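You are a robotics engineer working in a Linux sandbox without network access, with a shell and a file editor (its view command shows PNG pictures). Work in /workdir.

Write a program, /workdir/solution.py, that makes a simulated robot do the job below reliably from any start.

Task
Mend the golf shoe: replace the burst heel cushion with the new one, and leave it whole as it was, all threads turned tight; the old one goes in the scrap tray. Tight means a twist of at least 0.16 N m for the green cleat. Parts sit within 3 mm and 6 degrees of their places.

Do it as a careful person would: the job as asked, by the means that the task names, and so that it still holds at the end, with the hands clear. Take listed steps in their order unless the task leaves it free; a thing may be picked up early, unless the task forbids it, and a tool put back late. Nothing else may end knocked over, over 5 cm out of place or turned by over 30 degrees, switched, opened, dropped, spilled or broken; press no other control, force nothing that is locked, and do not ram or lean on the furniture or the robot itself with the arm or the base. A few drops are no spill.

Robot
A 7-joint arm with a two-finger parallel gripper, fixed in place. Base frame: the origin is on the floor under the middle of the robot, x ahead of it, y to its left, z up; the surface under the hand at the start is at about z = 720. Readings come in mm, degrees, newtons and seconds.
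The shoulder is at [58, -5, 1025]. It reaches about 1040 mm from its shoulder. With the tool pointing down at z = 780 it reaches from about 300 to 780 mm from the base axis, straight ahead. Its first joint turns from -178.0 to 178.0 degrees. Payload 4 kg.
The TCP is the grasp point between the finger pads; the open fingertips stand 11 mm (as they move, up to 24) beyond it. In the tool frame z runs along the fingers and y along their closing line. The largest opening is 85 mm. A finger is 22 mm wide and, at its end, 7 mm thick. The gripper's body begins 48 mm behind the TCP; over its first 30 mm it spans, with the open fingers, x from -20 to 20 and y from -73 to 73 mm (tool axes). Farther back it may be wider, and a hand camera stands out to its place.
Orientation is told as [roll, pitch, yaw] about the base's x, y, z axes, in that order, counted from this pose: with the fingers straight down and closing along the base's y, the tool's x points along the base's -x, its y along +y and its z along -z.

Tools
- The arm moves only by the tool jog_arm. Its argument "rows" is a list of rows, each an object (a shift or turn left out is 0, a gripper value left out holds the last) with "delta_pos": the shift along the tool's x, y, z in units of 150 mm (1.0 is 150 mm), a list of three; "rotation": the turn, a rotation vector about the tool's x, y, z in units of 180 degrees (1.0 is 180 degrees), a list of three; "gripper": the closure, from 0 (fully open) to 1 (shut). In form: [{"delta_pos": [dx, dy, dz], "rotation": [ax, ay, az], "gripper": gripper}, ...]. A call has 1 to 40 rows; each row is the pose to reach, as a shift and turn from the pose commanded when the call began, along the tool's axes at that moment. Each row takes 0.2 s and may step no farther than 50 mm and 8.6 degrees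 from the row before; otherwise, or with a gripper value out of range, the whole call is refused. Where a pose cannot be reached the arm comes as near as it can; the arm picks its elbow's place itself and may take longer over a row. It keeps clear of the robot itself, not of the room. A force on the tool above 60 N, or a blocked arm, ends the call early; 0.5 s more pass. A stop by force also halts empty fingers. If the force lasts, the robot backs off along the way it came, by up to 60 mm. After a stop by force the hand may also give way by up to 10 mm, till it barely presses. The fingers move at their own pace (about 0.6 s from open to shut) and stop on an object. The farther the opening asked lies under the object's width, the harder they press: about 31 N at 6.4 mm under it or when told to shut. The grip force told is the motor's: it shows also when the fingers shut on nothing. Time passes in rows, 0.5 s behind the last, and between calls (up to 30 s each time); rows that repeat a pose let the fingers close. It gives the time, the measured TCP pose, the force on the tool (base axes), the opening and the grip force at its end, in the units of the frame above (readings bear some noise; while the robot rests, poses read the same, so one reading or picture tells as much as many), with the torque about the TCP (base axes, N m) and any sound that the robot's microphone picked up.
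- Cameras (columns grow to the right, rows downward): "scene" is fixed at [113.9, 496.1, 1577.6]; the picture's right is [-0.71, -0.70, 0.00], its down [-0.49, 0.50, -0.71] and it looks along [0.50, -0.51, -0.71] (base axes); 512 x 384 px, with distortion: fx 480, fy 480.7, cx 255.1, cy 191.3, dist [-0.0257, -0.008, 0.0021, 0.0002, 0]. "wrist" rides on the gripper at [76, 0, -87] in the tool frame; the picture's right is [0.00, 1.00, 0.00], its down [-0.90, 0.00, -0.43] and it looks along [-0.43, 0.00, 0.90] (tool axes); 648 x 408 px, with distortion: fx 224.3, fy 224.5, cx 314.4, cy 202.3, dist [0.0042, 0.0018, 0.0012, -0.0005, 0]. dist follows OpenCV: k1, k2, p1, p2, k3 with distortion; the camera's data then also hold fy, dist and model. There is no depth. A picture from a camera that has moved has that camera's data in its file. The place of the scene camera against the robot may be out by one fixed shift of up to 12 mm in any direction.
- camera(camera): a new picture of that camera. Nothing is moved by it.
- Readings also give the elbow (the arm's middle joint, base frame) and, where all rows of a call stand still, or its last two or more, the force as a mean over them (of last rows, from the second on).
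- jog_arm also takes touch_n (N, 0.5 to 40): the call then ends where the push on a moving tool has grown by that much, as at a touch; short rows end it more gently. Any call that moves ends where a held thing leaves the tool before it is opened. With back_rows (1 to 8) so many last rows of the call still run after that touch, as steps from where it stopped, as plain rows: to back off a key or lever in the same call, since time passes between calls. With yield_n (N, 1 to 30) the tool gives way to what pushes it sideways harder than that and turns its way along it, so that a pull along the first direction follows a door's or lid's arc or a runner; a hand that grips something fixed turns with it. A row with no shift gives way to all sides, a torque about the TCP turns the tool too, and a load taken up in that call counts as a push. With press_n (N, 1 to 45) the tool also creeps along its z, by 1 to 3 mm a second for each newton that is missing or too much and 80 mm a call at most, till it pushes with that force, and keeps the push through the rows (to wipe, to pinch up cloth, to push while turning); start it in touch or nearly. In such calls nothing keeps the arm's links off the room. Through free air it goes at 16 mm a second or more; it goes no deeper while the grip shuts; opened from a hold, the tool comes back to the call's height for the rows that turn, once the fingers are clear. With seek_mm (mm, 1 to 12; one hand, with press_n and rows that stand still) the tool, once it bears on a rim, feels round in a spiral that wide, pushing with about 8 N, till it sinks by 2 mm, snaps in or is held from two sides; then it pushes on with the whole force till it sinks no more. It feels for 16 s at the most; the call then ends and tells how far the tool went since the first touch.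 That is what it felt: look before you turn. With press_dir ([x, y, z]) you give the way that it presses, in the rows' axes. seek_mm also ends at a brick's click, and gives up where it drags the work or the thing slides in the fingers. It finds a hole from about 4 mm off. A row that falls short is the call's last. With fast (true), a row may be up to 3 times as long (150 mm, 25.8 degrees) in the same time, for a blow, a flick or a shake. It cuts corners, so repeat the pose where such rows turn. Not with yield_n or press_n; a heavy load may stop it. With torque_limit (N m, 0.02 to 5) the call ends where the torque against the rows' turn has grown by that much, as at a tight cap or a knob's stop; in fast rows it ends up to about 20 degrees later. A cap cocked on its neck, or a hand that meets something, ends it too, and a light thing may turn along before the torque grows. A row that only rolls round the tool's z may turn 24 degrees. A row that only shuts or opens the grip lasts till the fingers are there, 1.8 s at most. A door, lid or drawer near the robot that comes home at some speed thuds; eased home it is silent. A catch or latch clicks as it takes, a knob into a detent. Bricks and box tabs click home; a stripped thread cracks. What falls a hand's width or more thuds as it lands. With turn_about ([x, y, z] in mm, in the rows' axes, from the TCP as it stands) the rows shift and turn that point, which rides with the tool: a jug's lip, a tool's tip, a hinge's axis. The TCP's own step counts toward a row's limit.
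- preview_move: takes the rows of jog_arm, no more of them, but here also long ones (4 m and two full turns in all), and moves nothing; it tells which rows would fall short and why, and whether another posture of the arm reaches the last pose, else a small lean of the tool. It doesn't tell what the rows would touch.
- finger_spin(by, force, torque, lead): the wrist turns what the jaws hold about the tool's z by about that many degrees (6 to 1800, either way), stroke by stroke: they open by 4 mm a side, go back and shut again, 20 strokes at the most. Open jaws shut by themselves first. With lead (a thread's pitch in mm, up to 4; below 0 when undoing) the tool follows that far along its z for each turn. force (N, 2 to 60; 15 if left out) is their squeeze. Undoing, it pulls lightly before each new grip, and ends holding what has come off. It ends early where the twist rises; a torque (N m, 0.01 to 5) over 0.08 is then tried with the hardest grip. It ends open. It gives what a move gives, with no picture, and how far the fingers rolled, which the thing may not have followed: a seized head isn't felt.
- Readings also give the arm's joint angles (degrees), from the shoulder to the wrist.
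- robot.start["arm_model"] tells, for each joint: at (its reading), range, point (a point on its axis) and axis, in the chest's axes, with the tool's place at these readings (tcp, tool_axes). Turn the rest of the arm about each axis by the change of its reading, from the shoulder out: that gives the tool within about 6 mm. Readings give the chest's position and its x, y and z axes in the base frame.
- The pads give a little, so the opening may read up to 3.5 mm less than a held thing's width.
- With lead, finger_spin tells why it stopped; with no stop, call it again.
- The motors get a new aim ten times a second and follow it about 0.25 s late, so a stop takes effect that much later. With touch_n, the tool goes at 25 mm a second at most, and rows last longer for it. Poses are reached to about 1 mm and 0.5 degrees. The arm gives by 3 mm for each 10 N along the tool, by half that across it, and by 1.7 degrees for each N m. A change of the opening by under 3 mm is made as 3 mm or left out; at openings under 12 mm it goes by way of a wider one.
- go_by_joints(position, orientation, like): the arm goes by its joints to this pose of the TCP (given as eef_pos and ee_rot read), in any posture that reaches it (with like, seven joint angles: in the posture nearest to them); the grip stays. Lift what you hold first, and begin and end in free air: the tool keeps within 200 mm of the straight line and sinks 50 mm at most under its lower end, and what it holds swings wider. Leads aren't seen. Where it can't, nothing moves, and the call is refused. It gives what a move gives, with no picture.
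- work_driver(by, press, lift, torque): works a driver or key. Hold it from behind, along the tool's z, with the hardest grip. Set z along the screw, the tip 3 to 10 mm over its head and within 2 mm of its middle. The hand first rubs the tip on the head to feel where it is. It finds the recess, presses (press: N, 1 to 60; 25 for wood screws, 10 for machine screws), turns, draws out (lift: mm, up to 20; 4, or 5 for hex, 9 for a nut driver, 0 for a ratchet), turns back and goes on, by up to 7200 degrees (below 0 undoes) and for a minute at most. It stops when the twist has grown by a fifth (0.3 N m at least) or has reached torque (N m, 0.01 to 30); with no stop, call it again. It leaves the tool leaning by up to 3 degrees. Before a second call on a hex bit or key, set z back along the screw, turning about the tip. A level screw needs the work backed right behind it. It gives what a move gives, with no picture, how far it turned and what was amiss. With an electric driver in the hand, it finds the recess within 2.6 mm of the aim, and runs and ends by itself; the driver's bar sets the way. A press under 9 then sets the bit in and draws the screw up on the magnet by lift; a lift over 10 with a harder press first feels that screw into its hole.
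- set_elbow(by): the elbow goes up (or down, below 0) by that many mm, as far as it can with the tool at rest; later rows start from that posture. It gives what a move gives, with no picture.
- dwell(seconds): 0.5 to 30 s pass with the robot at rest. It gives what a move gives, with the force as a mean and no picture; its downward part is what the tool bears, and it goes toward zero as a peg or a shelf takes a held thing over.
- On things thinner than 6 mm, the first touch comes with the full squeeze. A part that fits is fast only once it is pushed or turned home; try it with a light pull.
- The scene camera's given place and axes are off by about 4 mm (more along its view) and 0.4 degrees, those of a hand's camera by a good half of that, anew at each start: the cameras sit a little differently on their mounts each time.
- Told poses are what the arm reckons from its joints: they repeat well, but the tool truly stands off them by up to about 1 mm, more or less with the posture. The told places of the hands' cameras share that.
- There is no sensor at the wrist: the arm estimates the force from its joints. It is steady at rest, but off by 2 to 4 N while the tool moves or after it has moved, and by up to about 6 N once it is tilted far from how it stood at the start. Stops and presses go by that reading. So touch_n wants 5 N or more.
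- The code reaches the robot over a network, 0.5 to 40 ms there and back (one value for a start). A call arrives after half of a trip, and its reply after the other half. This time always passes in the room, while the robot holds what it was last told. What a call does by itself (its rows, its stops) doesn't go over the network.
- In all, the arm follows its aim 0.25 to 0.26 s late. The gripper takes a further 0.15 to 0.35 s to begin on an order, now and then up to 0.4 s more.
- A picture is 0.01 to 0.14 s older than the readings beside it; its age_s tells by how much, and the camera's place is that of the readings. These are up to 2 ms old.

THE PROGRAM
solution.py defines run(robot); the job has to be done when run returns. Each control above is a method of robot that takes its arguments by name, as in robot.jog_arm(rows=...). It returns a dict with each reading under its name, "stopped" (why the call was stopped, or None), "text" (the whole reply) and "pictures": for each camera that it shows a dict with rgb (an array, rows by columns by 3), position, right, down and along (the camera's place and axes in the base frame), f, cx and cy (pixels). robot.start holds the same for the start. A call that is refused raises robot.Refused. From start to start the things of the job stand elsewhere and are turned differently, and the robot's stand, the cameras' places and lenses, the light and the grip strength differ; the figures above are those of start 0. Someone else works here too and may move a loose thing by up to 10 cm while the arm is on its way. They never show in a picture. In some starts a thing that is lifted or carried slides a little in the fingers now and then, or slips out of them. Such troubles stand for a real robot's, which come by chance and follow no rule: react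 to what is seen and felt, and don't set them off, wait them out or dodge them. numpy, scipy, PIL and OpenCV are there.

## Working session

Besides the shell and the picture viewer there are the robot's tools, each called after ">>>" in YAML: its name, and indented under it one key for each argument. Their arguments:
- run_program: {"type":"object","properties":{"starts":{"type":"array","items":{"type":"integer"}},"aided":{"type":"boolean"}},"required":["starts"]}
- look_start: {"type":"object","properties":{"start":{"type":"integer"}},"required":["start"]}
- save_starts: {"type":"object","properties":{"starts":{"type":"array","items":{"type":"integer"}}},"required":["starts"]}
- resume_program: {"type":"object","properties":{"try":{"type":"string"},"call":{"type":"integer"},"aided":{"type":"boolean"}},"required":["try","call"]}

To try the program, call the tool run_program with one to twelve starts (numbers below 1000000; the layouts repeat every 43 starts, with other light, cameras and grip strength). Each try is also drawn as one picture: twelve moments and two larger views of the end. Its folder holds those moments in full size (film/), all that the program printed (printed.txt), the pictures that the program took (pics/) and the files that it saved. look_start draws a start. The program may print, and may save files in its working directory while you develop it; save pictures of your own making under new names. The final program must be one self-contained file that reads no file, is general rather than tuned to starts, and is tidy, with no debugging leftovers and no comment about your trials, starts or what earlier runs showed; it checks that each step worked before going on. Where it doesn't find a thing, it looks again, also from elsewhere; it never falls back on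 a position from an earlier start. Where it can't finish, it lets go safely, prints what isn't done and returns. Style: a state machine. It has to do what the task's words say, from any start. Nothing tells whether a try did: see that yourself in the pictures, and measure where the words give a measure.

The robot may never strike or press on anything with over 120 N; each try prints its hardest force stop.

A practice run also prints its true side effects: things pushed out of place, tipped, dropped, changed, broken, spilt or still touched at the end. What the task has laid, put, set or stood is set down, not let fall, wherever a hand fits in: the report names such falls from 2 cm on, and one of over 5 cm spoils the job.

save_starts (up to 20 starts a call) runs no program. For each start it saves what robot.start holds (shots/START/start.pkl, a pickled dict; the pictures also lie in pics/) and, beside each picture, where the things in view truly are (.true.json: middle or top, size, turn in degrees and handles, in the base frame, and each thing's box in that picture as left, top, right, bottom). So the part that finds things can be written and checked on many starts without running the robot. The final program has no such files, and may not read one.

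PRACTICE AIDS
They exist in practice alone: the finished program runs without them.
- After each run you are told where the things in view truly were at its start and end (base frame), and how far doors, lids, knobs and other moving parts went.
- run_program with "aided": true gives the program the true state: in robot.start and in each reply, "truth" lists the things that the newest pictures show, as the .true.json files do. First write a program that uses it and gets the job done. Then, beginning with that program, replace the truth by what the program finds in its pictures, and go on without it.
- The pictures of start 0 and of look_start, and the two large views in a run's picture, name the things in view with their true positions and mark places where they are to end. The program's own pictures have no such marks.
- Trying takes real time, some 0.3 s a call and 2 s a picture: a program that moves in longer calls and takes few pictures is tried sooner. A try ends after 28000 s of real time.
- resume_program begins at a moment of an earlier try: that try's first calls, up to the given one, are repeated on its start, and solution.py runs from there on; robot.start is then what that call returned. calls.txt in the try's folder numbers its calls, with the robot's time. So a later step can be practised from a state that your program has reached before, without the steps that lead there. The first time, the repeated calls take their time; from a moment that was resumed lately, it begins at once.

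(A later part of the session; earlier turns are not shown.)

>>> run_program:
  starts: [1,5,13,28,10,22,872,2,4,9]
  aided: true

```text
start 1: the program ran to its end; ended at 608 s after 333 calls; force stops 0; side effects: none; picture: runs/031_start1/film.png
truly, at the start (base frame, mm): new cushion middle [609.0, -248.0, 738.0], turned 176.0 degrees; orange heel wedge middle [634.0, 16.0, 868.0], turned -90.0 degrees; grey shank plate middle [634.0, -6.0, 881.0], turned -90.0 degrees; black heel tread middle [634.0, 16.0, 882.0], turned -90.0 degrees; green cleat middle [612.0, -100.0, 882.0], turned -90.0 degrees; green cleat middle [650.0, -100.0, 882.0], turned -90.0 degrees; green cleat middle [631.0, -142.0, 882.0], turned -90.0 degrees; green cleat middle [633.0, 46.0, 892.0], turned -90.0 degrees; green cleat middle [633.0, -16.0, 892.0], turned -90.0 degrees; scrap tray top [658.0, 250.0, 734.0], turned -90.0 degrees
truly, at the end (base frame, mm): orange heel wedge middle [635.0, 15.0, 868.0], turned -90.0 degrees; grey shank plate middle [635.0, -6.0, 881.0], turned -90.0 degrees; black heel tread middle [634.0, 15.0, 882.0], turned -90.0 degrees; green cleat middle [612.0, -100.0, 882.0], turned -90.0 degrees; green cleat middle [650.0, -100.0, 882.0], turned -90.0 degrees; green cleat middle [631.0, -142.0, 882.0], turned -90.0 degrees; green cleat middle [503.0, 66.0, 736.0], turned -45.0 degrees; green cleat middle [503.0, 7.0, 736.0], turned -46.0 degrees; burst heel cushion middle [658.0, 251.0, 742.0], turned -90.0 degrees; scrap tray top [658.0, 250.0, 734.0], turned -90.0 degrees; golf shoe middle [633.0, -49.0, 813.0], turned -90.0 degrees; golf shoe board middle [598.0, -50.0, 725.0], turned -90.0 degrees; scrap tray middle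 [658.0, 250.0, 742.0], turned -90.0 degrees; leaflet middle [865.0, -339.0, 853.0], turned -91.0 degrees
find_shoe | uns par | uns par | loc app TREADONLY par check_bare split loc app | loc app par app | loc app par app | app scrap check_scrap | loc app ins | app loc app ins | app ins | app ins | real 1409

start 5: the program ran to its end; ended at 849 s after 476 calls; force stops 0; side effects: none; picture: runs/031_start5/film.png
truly, at the start (base frame, mm): new cushion middle [554.0, -215.0, 738.0], turned 7.0 degrees; orange heel wedge middle [634.0, 16.0, 868.0], turned -90.0 degrees; grey shank plate middle [634.0, -6.0, 881.0], turned -90.0 degrees; black heel tread middle [634.0, 16.0, 882.0], turned -90.0 degrees; green cleat middle [612.0, -100.0, 882.0], turned -90.0 degrees; green cleat middle [650.0, -100.0, 882.0], turned -90.0 degrees; green cleat middle [631.0, -142.0, 882.0], turned -90.0 degrees; green cleat middle [633.0, 46.0, 892.0], turned -90.0 degrees; green cleat middle [633.0, -16.0, 892.0], turned -90.0 degrees; scrap tray top [658.0, 250.0, 734.0], turned -90.0 degrees; golf shoe middle [633.0, -49.0, 813.0], turned -90.0 degrees
truly, at the end (base frame, mm): orange heel wedge middle [635.0, 16.0, 868.0], turned -90.0 degrees; grey shank plate middle [634.0, -6.0, 881.0], turned -90.0 degrees; black heel tread middle [634.0, 15.0, 882.0], turned -90.0 degrees; green cleat middle [612.0, -100.0, 882.0], turned -90.0 degrees; green cleat middle [650.0, -100.0, 882.0], turned -90.0 degrees; green cleat middle [631.0, -142.0, 882.0], turned -90.0 degrees; green cleat middle [504.0, 68.0, 736.0], turned -46.0 degrees; green cleat middle [503.0, 8.0, 736.0], turned -46.0 degrees; burst heel cushion middle [658.0, 251.0, 742.0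], turned -90.0 degrees; scrap tray top [658.0, 250.0, 734.0], turned -90.0 degrees; golf shoe middle [633.0, -49.0, 813.0], turned -90.0 degrees; golf shoe board middle [598.0, -50.0, 725.0], turned -90.0 degrees; scrap tray middle [658.0, 250.0, 742.0], turned -90.0 degrees
find_shoe | uns par | uns par | loc app par check_bare | app scrap check_scrap | loc app par app ins | app TREADONLY ins par app loc split loc app | loc app tip_over app | loc app drag loc app drag loc app drag loc app app par app tip_over app | app par app ins | app ins | app ins | real 1856

start 13: the program ran to its end; ended at 671 s after 331 calls; force stops 0; side effects: none; picture: runs/031_start13/film.png
truly, at the start (base frame, mm): new cushion middle [636.0, -122.0, 738.0], turned 19.0 degrees; orange heel wedge middle [634.0, 116.0, 868.0], turned -90.0 degrees; grey shank plate middle [634.0, 94.0, 881.0], turned -90.0 degrees; black heel tread middle [634.0, 116.0, 882.0], turned -90.0 degrees; green cleat middle [612.0, 0.0, 882.0], turned -90.0 degrees; green cleat middle [650.0, 0.0, 882.0], turned -90.0 degrees; green cleat middle [631.0, -42.0, 882.0], turned -90.0 degrees; green cleat middle [633.0, 146.0, 892.0], turned -90.0 degrees; green cleat middle [633.0, 84.0, 892.0], turned -90.0 degrees; scrap tray top [658.0, 350.0, 734.0], turned -90.0 degrees
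truly, at the end (base frame, mm): new cushion middle [636.0, -122.0, 738.0], turned 19.0 degrees; orange heel wedge middle [505.0, 395.0, 737.0], turned -90.0 degrees; grey shank plate middle [562.0, 90.0, 795.0], turned -7.0 degrees; black heel tread middle [510.0, -82.0, 734.0], turned -89.0 degrees; green cleat middle [612.0, 0.0, 882.0], turned -90.0 degrees; green cleat middle [650.0, 0.0, 882.0], turned -90.0 degrees; green cleat middle [631.0, -42.0, 882.0], turned -90.0 degrees; green cleat middle [503.0, 167.0, 736.0], turned -45.0 degrees; green cleat middle [504.0, 107.0, 736.0], turned -45.0 degrees; burst heel cushion middle [633.0, 115.0, 864.0], turned -90.0 degrees; scrap tray top [658.0, 350.0, 734.0], turned -90.0 degrees; golf shoe middle [633.0, 51.0, 813.0], turned -90.0 degrees; golf shoe board middle [598.0, 50.0, 725.0], turned -90.0 degrees; leaflet middle [875.0, -242.0, 853.0], turned -90.0 degrees; scrap tray middle [658.0, 350.0, 742.0], turned -90.0 degrees
Stopped: the shank plate is not to be found.
Not done: set aside the shank plate.
Not done: scrap the burst cushion.
Not done: fit the new cushion.
Not done: fit the heel wedge.
Not done: fit the shank plate.
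Not done: fit the heel tread.
Not done: fit the front heel cleat.
Not done: fit the rear heel cleat.
Not done: tighten the front heel cleat.
Not done: tighten the rear heel cleat.
Not done: look in the tray for the burst cushion.
Not done: look over the heel's three layers.
find_shoe | uns par | uns par | loc app TREADONLY par check_bare split loc app loc app drag loc app | loc topple postpone loc app par app | loc topple postpone loc topple postpone loc topple postpone loc topple real 1477

start 28: the program ran to its end; ended at 1877 s after 632 calls; force stops 1, the hardest at 73 N; side effects: none; picture: runs/031_start28/film.png
truly, at the start (base frame, mm): new cushion middle [653.0, -9.0, 738.0], turned -178.0 degrees; orange heel wedge middle [634.0, 216.0, 868.0], turned -90.0 degrees; grey shank plate middle [634.0, 194.0, 881.0], turned -90.0 degrees; black heel tread middle [634.0, 216.0, 882.0], turned -90.0 degrees; green cleat middle [612.0, 100.0, 882.0], turned -90.0 degrees; green cleat middle [650.0, 100.0, 882.0], turned -90.0 degrees; green cleat middle [631.0, 58.0, 882.0], turned -90.0 degrees; green cleat middle [633.0, 246.0, 892.0], turned -90.0 degrees; green cleat middle [633.0, 184.0, 892.0], turned -90.0 degrees; scrap tray top [658.0, 450.0, 734.0], turned -90.0 degrees
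truly, at the end (base frame, mm): orange heel wedge middle [634.0, 217.0, 868.0], turned -89.0 degrees; grey shank plate middle [634.0, 195.0, 881.0], turned -89.0 degrees; black heel tread middle [634.0, 217.0, 882.0], turned -89.0 degrees; green cleat middle [613.0, 101.0, 882.0], turned -90.0 degrees; green cleat middle [651.0, 102.0, 882.0], turned -90.0 degrees; green cleat middle [633.0, 60.0, 882.0], turned -90.0 degrees; green cleat middle [424.0, 283.0, 731.0], turned -96.0 degrees; green cleat middle [408.0, 251.0, 726.0], turned -61.0 degrees; burst heel cushion middle [659.0, 452.0, 742.0], turned -15.0 degrees; scrap tray top [658.0, 450.0, 734.0], turned -90.0 degrees; golf shoe middle [634.0, 152.0, 813.0], turned -90.0 degrees; golf shoe board middle [598.0, 150.0, 725.0], turned -90.0 degrees; scrap tray middle [658.0, 450.0, 742.0], turned -90.0 degrees
find_shoe | uns recover loc app uns loc app uns loc app uns loc app uns loc app par | uns par | loc app par check_bare | app scrap check_scrap | loc app recover loc app par recover loc app par app back_off app ins recover loc app ins | app TREADONLY ins par app loc split loc app | loc app drag back_off loc app drag loc app | loc app par app loc app | app ins | app ins | app ins | real 4154

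start 10: the program ran to its end; ended at 681 s after 378 calls; force stops 0; side effects: none; picture: runs/031_start10/film.png
truly, at the start (base frame, mm): new cushion middle [664.0, -374.0, 738.0], turned -148.0 degrees; orange heel wedge middle [634.0, -84.0, 868.0], turned -90.0 degrees; grey shank plate middle [634.0, -106.0, 881.0], turned -90.0 degrees; black heel tread middle [634.0, -84.0, 882.0], turned -90.0 degrees; green cleat middle [612.0, -200.0, 882.0], turned -90.0 degrees; green cleat middle [650.0, -200.0, 882.0], turned -90.0 degrees; green cleat middle [631.0, -242.0, 882.0], turned -90.0 degrees; green cleat middle [633.0, -54.0, 892.0], turned -90.0 degrees; green cleat middle [633.0, -116.0, 892.0], turned -90.0 degrees; scrap tray top [658.0, 150.0, 734.0], turned -90.0 degrees; golf shoe middle [633.0, -149.0, 813.0], turned -90.0 degrees
truly, at the end (base frame, mm): orange heel wedge middle [635.0, -84.0, 868.0], turned -90.0 degrees; grey shank plate middle [634.0, -106.0, 881.0], turned -90.0 degrees; black heel tread middle [634.0, -85.0, 882.0], turned -90.0 degrees; green cleat middle [612.0, -200.0, 882.0], turned -90.0 degrees; green cleat middle [650.0, -200.0, 882.0], turned -90.0 degrees; green cleat middle [631.0, -242.0, 882.0], turned -90.0 degrees; green cleat middle [503.0, 136.0, 736.0], turned -45.0 degrees; green cleat middle [503.0, -33.0, 736.0], turned -90.0 degrees; burst heel cushion middle [658.0, 150.0, 742.0], turned -90.0 degrees; scrap tray top [658.0, 150.0, 734.0], turned -90.0 degrees; golf shoe middle [633.0, -149.0, 813.0], turned -90.0 degrees; golf shoe board middle [598.0, -150.0, 725.0], turned -90.0 degrees; scrap tray middle [658.0, 150.0, 742.0], turned -90.0 degrees; leaflet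 middle [877.0, -416.0, 853.0], turned -87.0 degrees
find_shoe | uns par | uns par | loc app TREADONLY par check_bare split loc app app | loc app recover loc app par app | loc app par app | app scrap check_scrap | loc app app ins | app ins | app ins | app ins | real 1525

start 22: the program ran to its end; ended at 727 s after 396 calls; force stops 0; side effects: none; picture: runs/031_start22/film.png
truly, at the start (base frame, mm): new cushion middle [700.0, -117.0, 738.0], turned 55.0 degrees; orange heel wedge middle [634.0, 116.0, 868.0], turned -90.0 degrees; grey shank plate middle [634.0, 94.0, 881.0], turned -90.0 degrees; black heel tread middle [634.0, 116.0, 882.0], turned -90.0 degrees; green cleat middle [612.0, 0.0, 882.0], turned -90.0 degrees; green cleat middle [650.0, 0.0, 882.0], turned -90.0 degrees; green cleat middle [631.0, -42.0, 882.0], turned -90.0 degrees; green cleat middle [633.0, 146.0, 892.0], turned -90.0 degrees; green cleat middle [633.0, 84.0, 892.0], turned -90.0 degrees; scrap tray top [658.0, 350.0, 734.0], turned -90.0 degrees; golf shoe middle [633.0, 51.0, 813.0], turned -90.0 degrees
truly, at the end (base frame, mm): orange heel wedge middle [634.0, 116.0, 868.0], turned -91.0 degrees; grey shank plate middle [635.0, 95.0, 881.0], turned -89.0 degrees; black heel tread middle [634.0, 115.0, 882.0], turned -90.0 degrees; green cleat middle [612.0, 0.0, 882.0], turned -90.0 degrees; green cleat middle [650.0, 0.0, 882.0], turned -90.0 degrees; green cleat middle [631.0, -42.0, 882.0], turned -90.0 degrees; green cleat middle [504.0, 169.0, 736.0], turned -45.0 degrees; green cleat middle [503.0, 119.0, 736.0], turned -45.0 degrees; burst heel cushion middle [657.0, 352.0, 742.0], turned -90.0 degrees; scrap tray top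 [658.0, 350.0, 734.0], turned -90.0 degrees; golf shoe middle [633.0, 51.0, 813.0], turned -90.0 degrees; golf shoe board middle [598.0, 50.0, 725.0], turned -90.0 degrees; scrap tray middle [658.0, 350.0, 742.0], turned -90.0 degrees; leaflet middle [871.0, -180.0, 853.0], turned -88.0 degrees
find_shoe | uns par | uns par | loc app par check_bare | app scrap check_scrap | loc app par app ins | app TREADONLY ins par app loc split loc app par par app | loc app par app | loc app | app ins | app ins | app ins | real 1725

start 872: the program ran to its end; ended at 476 s after 210 calls; force stops 0; side effects: none; picture: runs/031_start872/film.png
truly, at the start (base frame, mm): new cushion middle [582.0, -325.0, 738.0], turned 177.0 degrees; orange heel wedge middle [634.0, -84.0, 868.0], turned -90.0 degrees; grey shank plate middle [634.0, -106.0, 881.0], turned -90.0 degrees; black heel tread middle [634.0, -84.0, 882.0], turned -90.0 degrees; green cleat middle [612.0, -200.0, 882.0], turned -90.0 degrees; green cleat middle [650.0, -200.0, 882.0], turned -90.0 degrees; green cleat middle [631.0, -242.0, 882.0], turned -90.0 degrees; green cleat middle [633.0, -54.0, 892.0], turned -90.0 degrees; green cleat middle [633.0, -116.0, 892.0], turned -90.0 degrees; scrap tray top [658.0, 150.0, 734.0], turned -90.0 degrees
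truly, at the end (base frame, mm): orange heel wedge middle [634.0, -85.0, 868.0], turned -90.0 degrees; grey shank plate middle [634.0, -107.0, 881.0], turned -90.0 degrees; black heel tread middle [634.0, -85.0, 882.0], turned -90.0 degrees; green cleat middle [612.0, -200.0, 882.0], turned -90.0 degrees; green cleat middle [650.0, -200.0, 882.0], turned -90.0 degrees; green cleat middle [631.0, -242.0, 882.0], turned -90.0 degrees; green cleat middle [504.0, 135.0, 736.0], turned -45.0 degrees; green cleat middle [504.0, -32.0, 736.0], turned -91.0 degrees; burst heel cushion middle [658.0, 150.0, 742.0], turned -90.0 degrees; scrap tray top [658.0, 150.0, 734.0], turned -90.0 degrees; golf shoe middle [633.0, -149.0, 813.0], turned -90.0 degrees; golf shoe board middle [598.0, -150.0, 725.0], turned -90.0 degrees; scrap tray middle [658.0, 150.0, 742.0], turned -90.0 degrees
find_shoe | uns par | uns par | loc app par check_bare | app scrap check_scrap | loc app par app ins ins | app ins | real 1302

start 2: the program ran to its end; ended at 507 s after 239 calls; force stops 0; side effects: none; picture: runs/031_start2/film.png
truly, at the start (base frame, mm): new cushion middle [726.0, -102.0, 738.0], turned -54.0 degrees; orange heel wedge middle [684.0, 166.0, 868.0], turned -90.0 degrees; grey shank plate middle [684.0, 144.0, 881.0], turned -90.0 degrees; black heel tread middle [684.0, 166.0, 882.0], turned -90.0 degrees; green cleat middle [662.0, 50.0, 882.0], turned -90.0 degrees; green cleat middle [700.0, 50.0, 882.0], turned -90.0 degrees; green cleat middle [681.0, 8.0, 882.0], turned -90.0 degrees; green cleat middle [683.0, 196.0, 892.0], turned -90.0 degrees; green cleat middle [683.0, 134.0, 892.0], turned -90.0 degrees; scrap tray top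 [708.0, 400.0, 734.0], turned -90.0 degrees
truly, at the end (base frame, mm): orange heel wedge middle [685.0, 166.0, 868.0], turned -90.0 degrees; grey shank plate middle [685.0, 144.0, 881.0], turned -90.0 degrees; black heel tread middle [685.0, 166.0, 882.0], turned -90.0 degrees; green cleat middle [662.0, 50.0, 882.0], turned -90.0 degrees; green cleat middle [700.0, 50.0, 882.0], turned -90.0 degrees; green cleat middle [681.0, 8.0, 882.0], turned -90.0 degrees; green cleat middle [553.0, 217.0, 736.0], turned -45.0 degrees; green cleat middle [552.0, 157.0, 736.0], turned -45.0 degrees; burst heel cushion middle [710.0, 401.0, 742.0], turned 0.0 degrees; scrap tray top [708.0, 400.0, 734.0], turned -90.0 degrees; golf shoe middle [683.0, 101.0, 813.0], turned -90.0 degrees; golf shoe board middle [648.0, 100.0, 725.0], turned -90.0 degrees; scrap tray middle [708.0, 400.0, 742.0], turned -90.0 degrees
find_shoe | uns par | uns par | loc app par check_bare | app scrap check_scrap | loc app par DROP recover loc app par recover loc app par app ins | app ins | real 1206

start 4: the program ran to its end; ended at 731 s after 390 calls; force stops 0; side effects: none; picture: runs/031_start4/film.png
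truly, at the start (base frame, mm): new cushion middle [669.0, -54.0, 738.0], turned -132.0 degrees; orange heel wedge middle [684.0, 166.0, 868.0], turned -90.0 degrees; grey shank plate middle [684.0, 144.0, 881.0], turned -90.0 degrees; black heel tread middle [684.0, 166.0, 882.0], turned -90.0 degrees; green cleat middle [662.0, 50.0, 882.0], turned -90.0 degrees; green cleat middle [700.0, 50.0, 882.0], turned -90.0 degrees; green cleat middle [681.0, 8.0, 882.0], turned -90.0 degrees; green cleat middle [683.0, 196.0, 892.0], turned -90.0 degrees; green cleat middle [683.0, 134.0, 892.0], turned -90.0 degrees; scrap tray top [708.0, 400.0, 734.0], turned -90.0 degrees
truly, at the end (base frame, mm): new cushion middle [669.0, -54.0, 738.0], turned -132.0 degrees; orange heel wedge middle [684.0, 165.0, 868.0], turned -90.0 degrees; grey shank plate middle [684.0, 144.0, 881.0], turned -90.0 degrees; black heel tread middle [684.0, 166.0, 882.0], turned -90.0 degrees; green cleat middle [662.0, 50.0, 882.0], turned -90.0 degrees; green cleat middle [700.0, 50.0, 882.0], turned -90.0 degrees; green cleat middle [681.0, 8.0, 882.0], turned -90.0 degrees; green cleat middle [554.0, 218.0, 736.0], turned -46.0 degrees; green cleat middle [541.0, 200.0, 742.0], turned 107.0 degrees; scrap tray top [708.0, 400.0, 734.0], turned -90.0 degrees; golf shoe middle [683.0, 101.0, 813.0], turned -90.0 degrees; golf shoe board middle [648.0, 100.0, 725.0], turned -90.0 degrees; scrap tray middle [708.0, 400.0, 742.0], turned -90.0 degrees; leaflet middle [939.0, -200.0, 853.0], turned -89.0 degrees
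Stopped: the front heel cleat is not to be found.
Not done: unscrew the front heel cleat.
Not done: set aside the heel's three layers.
Not done: scrap the burst cushion.
Not done: fit the new cushion.
Not done: fit the heel's three layers.
Not done: fit the front heel cleat.
Not done: fit the rear heel cleat.
Not done: tighten the front heel cleat.
Not done: tighten the rear heel cleat.
Not done: look in the tray for the burst cushion.
Not done: look over the heel's three layers.
find_shoe | uns par | uns par DROP recover loc topple postpone loc topple postpone loc topple postpone loc topple postpone loc topple real 1485

start 9: the program ran to its end; ended at 486 s after 224 calls; force stops 0; side effects: none; picture: runs/031_start9/film.png
truly, at the start (base frame, mm): new cushion middle [586.0, -391.0, 738.0], turned 103.0 degrees; orange heel wedge middle [634.0, -134.0, 868.0], turned -90.0 degrees; grey shank plate middle [634.0, -156.0, 881.0], turned -90.0 degrees; black heel tread middle [634.0, -134.0, 882.0], turned -90.0 degrees; green cleat middle [612.0, -250.0, 882.0], turned -90.0 degrees; green cleat middle [650.0, -250.0, 882.0], turned -90.0 degrees; green cleat middle [631.0, -292.0, 882.0], turned -90.0 degrees; green cleat middle [633.0, -104.0, 892.0], turned -90.0 degrees; green cleat middle [633.0, -166.0, 892.0], turned -90.0 degrees; scrap tray top [658.0, 100.0, 734.0], turned -90.0 degrees
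truly, at the end (base frame, mm): orange heel wedge middle [635.0, -135.0, 868.0], turned -90.0 degrees; grey shank plate middle [635.0, -156.0, 881.0], turned -90.0 degrees; black heel tread middle [635.0, -135.0, 882.0], turned -90.0 degrees; green cleat middle [612.0, -250.0, 882.0], turned -90.0 degrees; green cleat middle [650.0, -250.0, 882.0], turned -90.0 degrees; green cleat middle [631.0, -292.0, 882.0], turned -90.0 degrees; green cleat middle [571.0, -32.0, 736.0], turned -89.0 degrees; green cleat middle [503.0, -130.0, 736.0], turned -90.0 degrees; burst heel cushion middle [658.0, 101.0, 742.0], turned 90.0 degrees; scrap tray top [658.0, 100.0, 734.0], turned -90.0 degrees; golf shoe middle [633.0, -199.0, 813.0], turned -90.0 degrees; golf shoe board middle [598.0, -200.0, 725.0], turned -90.0 degrees; scrap tray middle [658.0, 100.0, 742.0], turned -90.0 degrees; leaflet middle [882.0, -441.0, 853.0], turned -88.0 degrees
find_shoe | uns par | uns par | loc app par check_bare | app scrap DROP recover loc app scrap check_scrap | loc app par app ins | app ins | real 1169
```

```bash
cd /workdir; n=$(grep -n "== check_bare" runs/031_start13/log.txt | head -1 | cut -d: -f1); sed -n "$((n-16)),$((n+125))p" runs/031_start13/log.txt | grep -v -E "^ *T (golf|scrap|new|burst|green)" | grep -v -E "picture|watch" | sed -e 's/  */ /g; s/\[ /[/g; s/ \]/]/g; s/q37.*//' | cut -c1-170
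```

```text
 spot r4 n1 A [0.19 0.05 0.45 0.12 -0.65 -0.05] sup 0.98 seen 1.00
71 291s jog 1 [633.6 105.1 899.1] [-0.1 0.1 90.1] F [2.1 -0.2 1.6] w 54.9 40.6 
== lift the heel's three layers (call 71, real 799)
72 293s jog 9 {'touch_n': 15} [633.4 105.2 941.3] [0. 0.1 90.1] F [0.3 0.9 -2.] w 54.9 41.2 
== deliver the heel's three layers (call 72, real 809)
== park the heel's three layers (call 72, real 809)
73 294s jog 1 [632.7 105.5 965.1] [0. 0.1 90.] F [0.1 0.9 -1.6] w 56.4 14.3 
 see_hold False [10.43 0. -23.23 0. -0.1 -0.15]
75 296s jog 4 [502.8 12.4 964.9] [0. 0.1 90.] F [-0.1 0.5 0.5] w 54.3 41.3 
76 298s jog 8 [502.8 12.7 787.7] [0. 0.1 90.1] F [-0.5 -0.1 0.9] w 54.3 41.7 
77 300s jog 6 {'touch_n': 6.0} [503.1 12.6 760.2] [0. 0.1 90.] F [0.8 0.7 2.2] w 54.3 41.4 
78 302s jog 8 {'touch_n': 6.0} [503. 13.4 751.4] [0. 0.1 90.1] F [0.3 0.4 2.] w 54.3 41.4 
79 303s jog 1 [503. 13.5 751.3] [0. 0.1 90.] F [0.5 0.4 1.6] w 70.5 0.0 
80 304s jog 3 [503.2 12.9 796.3] [0. 0.1 90.] F [-0.1 0.6 -0.8] w 70.5 0.0 
== check_bare the heel's three layers (call 80, real 838)
81 305s jog 5 [503.3 12.6 965.7] [-0.1 0.2 90.1] F [0. 0.7 -0.4] w 70.5 0.1 
82 307s jog 4 [633.1 64.8 964.7] [0.1 0.1 90.] F [-0.3 -0.8 0.2] w 85.2 0.1 
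83 307s jog 1 [632.7 64.8 965.1] [-0.1 -0.1 90.] F [-0.1 -0.7 0.4] w 85.2 0.1 
== split the heel's three layers (call 84, real 845)
 T orange heel wedge [-0.1 0.8 7.6] -90.0 0
 T grey shank plate [25. -71.1 -65.3] -7.0 65
 T black heel tread [91.1 -130. -126.3] -90.0 0
== begin_task the heel tread (call 84, real 845)
== locate the heel tread (call 84, real 845)
 T orange heel wedge [-0.1 0.8 7.6] -90.0 0
 T grey shank plate [25. -71.1 -65.3] -7.0 65
 T black heel tread [91.1 -130. -126.3] -90.0 0
85 308s jog 1 [632.7 64.7 965.2] [-0.1 -0.1 90.] F [-0.1 -0.6 0.4] w 85.2 0.0 
86 309s jog 1 [632.7 64.7 965.1] [-0.1 -0.1 90.] F [-0.2 -0.6 0.4] w 85.2 0.0 
88 312s jog 4 [502.7 16.1 975.7] [-0.3 -0.2 90.] F [0.2 0.5 0.1] w 85.2 0.0 
 spot r260 n1 A [93.71 -130.64 -125.46 -0.11 -3.6 -0.2] sup 1.00 seen 1.00
 spot r260 n1 A [93.91 -130.65 -124.63 -0.36 -4.23 -0.21] sup 1.00 seen 1.00
90 314s jog 2 [502.1 -56.2 975.7] [0. -0.2 90.] F [-0.8 -0.3 0.6] w 85.2 0.0 
 spot r25 n2 A [93.37 -130.7 -128.15 -2.26 -1.39 -0.14] sup 0.96 seen 1.00
 tell_face False [93.37 -130.7 -128.15 -2.26 -1.39 -0.14]
== approach the heel tread (call 91, real 858)
92 316s jog 2 [503.1 12.1 965.2] [2.2 1.4 89.9] F [0.1 -0.2 0.] w 70.5 0.1 
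93 318s jog 7 [503.1 11.9 800.7] [2.5 1.5 89.4] F [-0.7 0.2 1.1] w 70.5 0.0 
94 318s jog 2 [468.7 -22.4 828.7] [2.3 1.3 89.4] F [0.1 1.6 0.] w 70.5 0.1 
96 319s jog 2 [503.5 12.1 800.6] [2.6 1.5 89.5] F [0. 0.6 1.3] w 70.5 0.0 
 spot r25 n2 U None
 spot r25 n2 A None
== locate the heel tread (call 97, real 869)
 T orange heel wedge [-0.2 0.8 7.6] -90.0 0
 T grey shank plate [24.9 -71.1 -65.3] -7.0 65
 T black heel tread [129. -123. -126.3] -91.0 0
98 321s jog 5 [503.2 12. 966.3] [2.3 1.4 89.4] F [-0.1 0.4 -0.3] w 70.5 0.0 
99 322s jog 1 [502.5 14.4 975.2] [-0.2 0.1 90.] F [0.2 0.5 -0.4] w 70.5 0.0 
 spot r260 n1 A [131.01 -123.35 -125.17 -0.46 -2.06 -0.62] sup 1.00 seen 1.00
 spot r260 n1 A [131.07 -123.47 -124.44 -1.74 -2.96 -0.69] sup 1.00 seen 1.00
101 324s jog 3 [510.2 -92.9 974.8] [-0.1 -0.1 90.] F [0.3 1.7 0.6] w 70.5 0.1 
 spot r25 n2 A [131.08 -123.12 -128.09 -0.01 -0.75 -0.5] sup 0.99 seen 1.00
 tell_face False [131.08 -123.12 -128.09 -0.01 -0.75 -0.5]
== approach the heel tread (call 102, real 878)
== drag the heel tread (call 102, real 878)
 T orange heel wedge [-0.2 0.8 7.6] -90.0 0
 T grey shank plate [24.9 -71.1 -65.3] -7.0 65
 T black heel tread [129. -123. -126.3] -91.0 0
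103 330s jog 20 [510.7 6.6 968.7] [0. -0.2 -141.8] F [-0.8 -0.2 0.5] w 0.0 28.3 
104 332s jog 8 [509.6 46.3 965.1] [-0.3 -0.3 -90.4] F [0.3 -0.2 0.3] w 0.0 28.2 
105 334s jog 7 [510. 46.6 804.2] [-0.2 0. -90.5] F [0.4 1.5 1.5] w 0.0 28.0 
106 336s jog 10 {'touch_n': 6.0} [510. 46.5 759.3] [-0.2 0.1 -90.5] F [-0.7 0.4 1.6] w 0.0 27.6 
107 340s jog 15 {'touch_n': 10} [510.6 -24.8 759.4] [-0.1 0.1 -90.5] F [0.3 2.2 1.4] w 0.0 28.4 
108 341s jog 2 [509.5 -24.9 789.3] [-0.1 0.1 -90.6] F [0.6 0.2 -0.2] w 0.0 28.1 
== locate the heel tread (call 108, real 905)
 T orange heel wedge [-0.2 0.8 7.6] -90.0 0
 T grey shank plate [24.9 -71.1 -65.3] -7.0 65
 T black heel tread [197. -122.9 -126.3] -89.0 0
109 343s jog 6 [509.2 -24.4 965.1] [-0.1 0.1 -90.5] F [-0.3 0. 0.1] w 0.0 27.9 
110 347s jog 20 [598. 40. 965.2] [0. 0. 141.1] F [0.3 0.6 -0.2] w 84.8 0.2 
111 349s jog 8 [633.2 64.9 965.6] [-0.2 0. 89.8] F [-1.2 0.3 1.1] w 84.8 0.2 
112 350s jog 1 [633.2 64.6 965.3] [-0.2 0. 90.] F [-1.3 0.3 1.] w 84.8 0.1 
114 353s jog 4 [509.2 -23.7 976.2] [-0.3 -0.2 90.] F [0.7 1.8 0.5] w 84.8 0.0 
 spot r260 n1 A [198.79 -123.43 -124.67 0.58 -4.29 0.81] sup 1.00 seen 1.00
 spot r260 n1 A [198.83 -123.46 -124.23 0.25 -4.84 0.79] sup 1.00 seen 1.00
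116 355s jog 4 [509.6 -161.6 975.2] [0.1 -0.2 90.] F [-1. 0.6 0.3] w 84.8 0.0 
 spot r25 n2 A [198.95 -123.45 -129.28 -3.19 -1.1 0.54] sup 1.00 seen 1.00
 tell_face False [198.95 -123.45 -129.28 -3.19 -1.1 0.54]
== approach the heel tread (call 117, real 928)
118 356s jog 2 [510.3 -93.3 965.2] [3.3 1.5 90.1] F [-0.9 0.4 0.9] w 69.9 0.0 
119 358s jog 7 [511. -93.3 799.5] [3.4 0.9 90.7] F [0.4 0.4 0.2] w 69.9 0.0 
120 359s jog 2 [477.4 -128. 827.8] [3.1 0.8 90.7] F [0.9 1. 0.] w 69.9 0.1 
122 360s jog 2 [511.2 -93.2 799.5] [3.6 1.4 90.6] F [-1.4 0.8 1.1] w 69.9 0.0 
 spot r25 n2 U [197.9 -123.56 -130.36 -0. -0. 0.55] sup 0.90 seen 0.91
 spot r25 n2 A [198.13 -123.53 -129.9 -0.24 -0.73 0.5] sup 0.95 seen 0.91
```

```bash
cd /workdir; n=$(grep -n "== unscrew" runs/031_start28/log.txt | head -1 | cut -d: -f1); sed -n "$((n)),$((n+85))p" runs/031_start28/log.txt | grep -v -E "^ *T (golf|scrap|new|burst|orange|grey|black|green cleat \[ ?(11|15))" | grep -v -E "picture|watch" | sed -e 's/  */ /g; s/\[ /[/g; s/ \]/]/g; s/q37 -\?[0-9]* -\?[0-9]*//' | cut -c1-300; echo ......; grep -n -B9 "== back_off" runs/031_start28/log.txt | grep -v -E " T (golf|scrap|new|burst|green)" | sed -e 's/  */ /g; s/\[ /[/g; s/ \]/]/g' | cut -c1-330
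```

```text
== unscrew the rear heel cleat (call 25, real 79)
26 39s jog 2 [633. 246.3 933.9] [0. 0. 89.7] F [-0.2 0.3 -0.3] w 35.6 0.1  
27 40s jog 5 {'touch_n': 6.0} [633.7 246.1 912.] [0.1 -0.1 89.8] F [0.1 0.4 -0.3] w 35.6 0.1  
 spot r4 n1 A [-32.14 0.38 24.03 0.23 -0.3 5.52] sup 1.00 seen 1.00
29 118s fin 0 {'by': -1800, 'lead': -1.25, 'torque': 0.6} [633.3 246.2 915.7] [-0.4 -0.4 19.8] F [0.1 0.4 0.2] w 34.7 0.1  fingers rolled: -1010.0 strokes: 6
30 136s fin 0 {'by': -1800, 'lead': -1.25, 'torque': 0.6} [632.8 245.4 920.8] [-0.4 -0.4 19.8] F [0.7 0.6 -0.8] w 22.9 32.0  it has come off its thread and is still held fingers rolled: -180.0 strokes: 2
== lift the rear heel cleat (call 30, real 383)
31 139s jog 9 {'touch_n': 15} [632.6 246. 963.9] [-0.3 -0.4 19.8] F [-0.2 0.9 -0.6] w 22.9 0.5  
== recover the rear heel cleat (call 31, real 388)
32 140s jog 1 [632.6 246.1 963.9] [-0.4 -0.4 19.8] F [-0.2 0.8 -0.4] w 36.4 0.0  
33 141s jog 3 [632.6 246. 1008.6] [-0.3 -0.4 19.8] F [0.4 0.3 -0.8] w 36.4 0.1  
== locate the rear heel cleat (call 33, real 391)
 T green cleat [-30.9 -0.1 34.5] 20.0 0
 T green cleat [31.1 0.1 31.5] -90.0 0
34 146s jog 20 [633. 209.7 990.2] [-0.1 -0.6 -108.9] F [-0.1 0.3 0.4] w 84.8 0.1  
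35 150s jog 20 [632.8 173.7 970.] [0.1 0. 122.] F [-0.3 1.5 0.4] w 84.8 0.0  
36 152s jog 5 [633.3 165.8 965.8] [-0.1 -0.1 90.1] F [-0.1 0.2 -0.6] w 84.8 0.1  
37 152s jog 1 [632.5 165. 965.5] [-0.1 -0.1 90.3] F [-0.1 0.5 -1.1] w 84.8 0.0  
 spot r110 n1 A [-46.24 0.05 14.31 0.87 4.76 25.49] sup 0.83 seen 1.00
 spot r110 n1 A [-33.08 -0.07 26.16 0.1 0.24 25.39] sup 0.97 seen 1.00
 spot r110 n1 A [-22.23 -0.22 36.07 -0.63 -3.14 25.44] sup 0.94 seen 1.00
 spot r110 n1 A [-7.3 -0.6 49.86 -3.2 -7.15 26.89] sup 0.75 seen 1.00
== approach the rear heel cleat (call 38, real 405)
39 156s jog 4 [633.8 248. 965.8] [0.1 0.5 70.1] F [0.5 0. -0.9] w 36.0 0.0  
40 156s jog 1 [633.4 248.7 958.2] [0. -0.1 70.2] F [0.2 0.5 -1.5] w 36.0 0.1  
41 157s jog 2 [588.2 227. 982.7] [-0.1 -0.2 70.2] F [-0.6 0.4 0.6] w 36.0 0.1  
43 158s jog 2 [633.6 248.2 959.1] [0.1 0. 70.2] F [0.6 0.3 0.3] w 36.0 0.2  
 spot r25 n2 U [-31.41 0.17 26.97 -0. -0. 25.47] sup 0.98 seen 0.60
 spot r25 n2 A [-31.17 0.08 27.15 -0.43 -0.67 25.46] sup 0.98 seen 0.60
== unscrew the rear heel cleat (call 44, real 413)
45 160s jog 4 [633.1 246.2 934.1] [0.2 0. 89.8] F [0.1 0.8 -0.3] w 36.0 0.1  
46 161s jog 5 {'touch_n': 6.0} [633.1 246.3 912.] [0.2 -0.1 89.7] F [-0.3 0.1 0.] w 36.0 0.0  
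 spot r4 n1 A [-32.54 0.03 26.46 -0.19 0.27 25.58] sup 0.97 seen 1.00
48 196s fin 0 {'by': -1800, 'lead': -1.25, 'torque': 0.6} [632.6 246. 913.2] [0.3 -0.4 -135.7] F [-0.7 0. -1.] w 34.7 0.1  it turns too hard, or the strokes slip, at about 0.54 N m fingers rolled: -296.0 strokes: 4
49 248s fin 0 {'by': -1800, 'lead': -1.25, 'torque': 0.6} [632.9 246.3 914.2] [0.3 -0.3 -110.6] F [1. 0.8 0.8] w 35.6 0.0  it turns too hard, or the strokes slip, at about 0.52 N m fingers rolled: -346.0 strokes: 5
50 286s fin 0 {'by': -1800, 'lead': -1.25, 'torque': 0.6} [633.1 245.9 915.1] [0. -0.9 -37.7] F [0.7 0.5 0.8] w 35.6 0.0  it turns too hard, or the strokes slip, at about 0.53 N m fingers rolled: -214.0 strokes: 4
51 348s fin 0 {'by': -1800, 'lead': -1.25, 'torque': 0.6} [632.8 246.2 916.8] [-0.2 -0.5 21.3] F [-0.4 -0.1 0.2] w 36.0 0.1  fingers rolled: -600.0 strokes: 4
== locate the rear heel cleat (call 51, real 877)
 T green cleat [-30.9 -0.3 34.5] 23.0 0
 T green cleat [31.1 -0.1 31.5] -90.0 0
52 349s jog 2 [632.4 246.5 965.4] [-0.2 -0.5 21.3] F [-0.7 1.3 -0.2] w 36.0 0.0  
53 353s jog 20 [633.7 244. 970.8] [-0.2 -0.3 -108.4] F [-0.5 1.7 -0.6] w 36.0 0.1  
54 358s jog 20 [633.9 240.7 975.3] [-0.1 -0.1 122.4] F [-0.9 1. -0.7] w 36.0 0.0  
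55 359s jog 5 [634. 240.2 976.5] [0. 0.1 89.6] F [-0.1 1.1 1.5] w 36.0 0.1  
 spot r260 n1 A None
57 362s jog 7 [612. -52.2 975.6] [0. -0.1 89.8] F [-0.8 2.7 0.9] w 36.0 0.1  
 spot r260 n1 A None
59 365s jog 5 [543.6 147.1 975.4] [0. 0.1 89.8] F [0. 2.1 0.] w 36.0 0.0  
 spot r260 n1 A None
61 367s jog 6 [587.1 395.6 975.4] [0. 0.4 89.8] F [0.7 0.7 0.1] w 36.0 0.0  
 spot r260 n1 A None
63 370s jog 6 [633.2 149.4 974.9] [0. 0. 89.8] F [0.2 1. 0.2] w 36.0 0.0  
 spot r260 n1 A None
65 374s jog 8 [593.4 -191.7 975.2] [0. 0. 89.8] F [0. 2.4 0.4] w 36.0 0.1  
 spot r260 n1 A None
67 378s jog 9 [403.3 147.1 975.4] [0. 0. 89.8] F [-1.6 0.2 -0.8] w 36.0 0.1  
......
615-330 1410s jog 2 [489.6 460.4 964.8] [-0.6 -40.3 0.6] F [0.7 0.4 0.] w 34.4 31.4 q37 -18 81 
616-331 1412s jog 8 [490.3 461. 789.7] [-0.4 -40.3 0.4] F [-0.7 0.8 -1.5] w 34.4 31.6 q37 -9 56 
617-332 1414s jog 6 {'touch_n': 6.0} [490.6 460. 762.1] [-0.4 -40.3 0.4] F [0. 1.1 0.6] w 34.4 31.8 q37 -8 52 
618-333 1415s jog 8 {'touch_n': 6.0} [490. 460.3 756.9] [-0.4 -40.2 0.4] F [-0.6 0.8 0.6] w 34.4 31.2 q37 -7 51 stopped in row 5: TOUCH
619-334 1416s jog 1 [490. 460.3 756.9] [-0.4 -40.2 0.4] F [0.1 1.2 -0.4] w 46.4 0.1 q37 -7 51 
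620-335 1417s jog 3 [490.4 459.2 801.8] [-0.4 -40.2 0.4] F [-0.2 0.8 -2.] w 46.4 0.0 q37 -9 57 
621-== approach the new cushion (call 335, real 3233)
622-336 1419s jog 5 [489.8 459. 965.2] [-0.4 -40.1 0.4] F [1.6 0.9 -1.] w 46.4 0.1 q37 -18 81 
623-337 1424s jog 20 [502. 458.8 965.1] [0.1 -7.2 74.] F [-0.4 1.2 1.6] w 46.4 0.1 q37 -103 175 out of reach, approached as far as the arm can: row 18 (row 18: joint 7 at its end (1 is at the shoulder); short by 0.0 mm and 3.0 degrees)
624:== back_off the new cushion (call 337, real 3240)
--
885-457 1594s jog 1 [538.7 267.6 1020.2] [0.1 0.1 90.3] F [1. 0.2 1.] w 84.8 0.0 q37 6 -117 
886-458 1598s jog 15 [572.8 203.9 1010.2] [0.1 0. -177.5] F [0.4 1.2 1.6] w 84.8 0.0 q37 -15 -25 
887-459 1600s jog 8 [571.8 205.1 964.8] [-0.4 49.9 -177.7] F [0. 1.2 -2.2] w 0.0 23.6 q37 73 -98 
888-460 1602s jog 6 [572.3 204.3 865.7] [-2.5 53.9 -179.8] F [-5. 2.1 0.2] w 0.0 1.8 q37 74 -90 stopped in row 6: the force on the tool passed its limit at 73 N (the readings are from after the stop); the commanded pose is now the measured one stops so far: 1, the hardest at 73 N
889:== back_off the shank plate (call 460, real 3615)
```

```bash
cd /workdir && ls && ls bak && wc -l src/*.py && cat dev/build.py
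```

```text
bak
dev
mont.py
pics
runs
shots
solution.py
src
start0
tab.py
final_026.py
final_030.py
src_016
src_018
src_019
src_020
src_021
src_025
src_026
src_027
src_029
src_030
  103 src/a_base.py
  236 src/b_vision.py
  216 src/c_shapes.py
  164 src/d_arm.py
  305 src/e_bench.py
  266 src/f_worker.py
  396 src/g_job.py
 1686 total
"""build.py [final] | [stop=EXPR] [resume=RUN:CALL[:STATE]] [extra=FILE]"""
import sys,glob,pickle,base64,zlib
src=''.join(open(f).read() for f in sorted(glob.glob('/workdir/src/[a-z]_*.py')))
a=dict(x.split('=',1) if '=' in x else (x,'') for x in sys.argv[1:])
if 'final' not in a:
    res=''; call=0
    if 'resume' in a:
        run,call,*st=a['resume'].split(':'); call=int(call); ck=pickle.load(open(f'/workdir/runs/{run}/ck.pkl','rb'))
        d=[v for k,v in ck.items() if k[0]==call][-1] if not st or (call,st[0]) not in ck else ck[call,st[0]]
        if st: d['state']=st[0]
        d['arm_model']=pickle.load(open('/workdir/shots/0/start.pkl','rb'))['arm_model']; res=base64.b64encode(zlib.compress(pickle.dumps(d))).decode(); print('resume at',d['state'],d['ntasks'])
    src+=f"\n_CALL={call}\n_RESUME={res!r}\n_STOP={a.get('stop','')!r}\n_EXTRA={(open(a['extra']).read() if 'extra' in a else '')!r}\n"+open('/workdir/dev/hooks.py').read()
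open('/workdir/solution.py','w').write(src); compile(src,'s','exec'); print(len(src.split('\n')),'lines')
```

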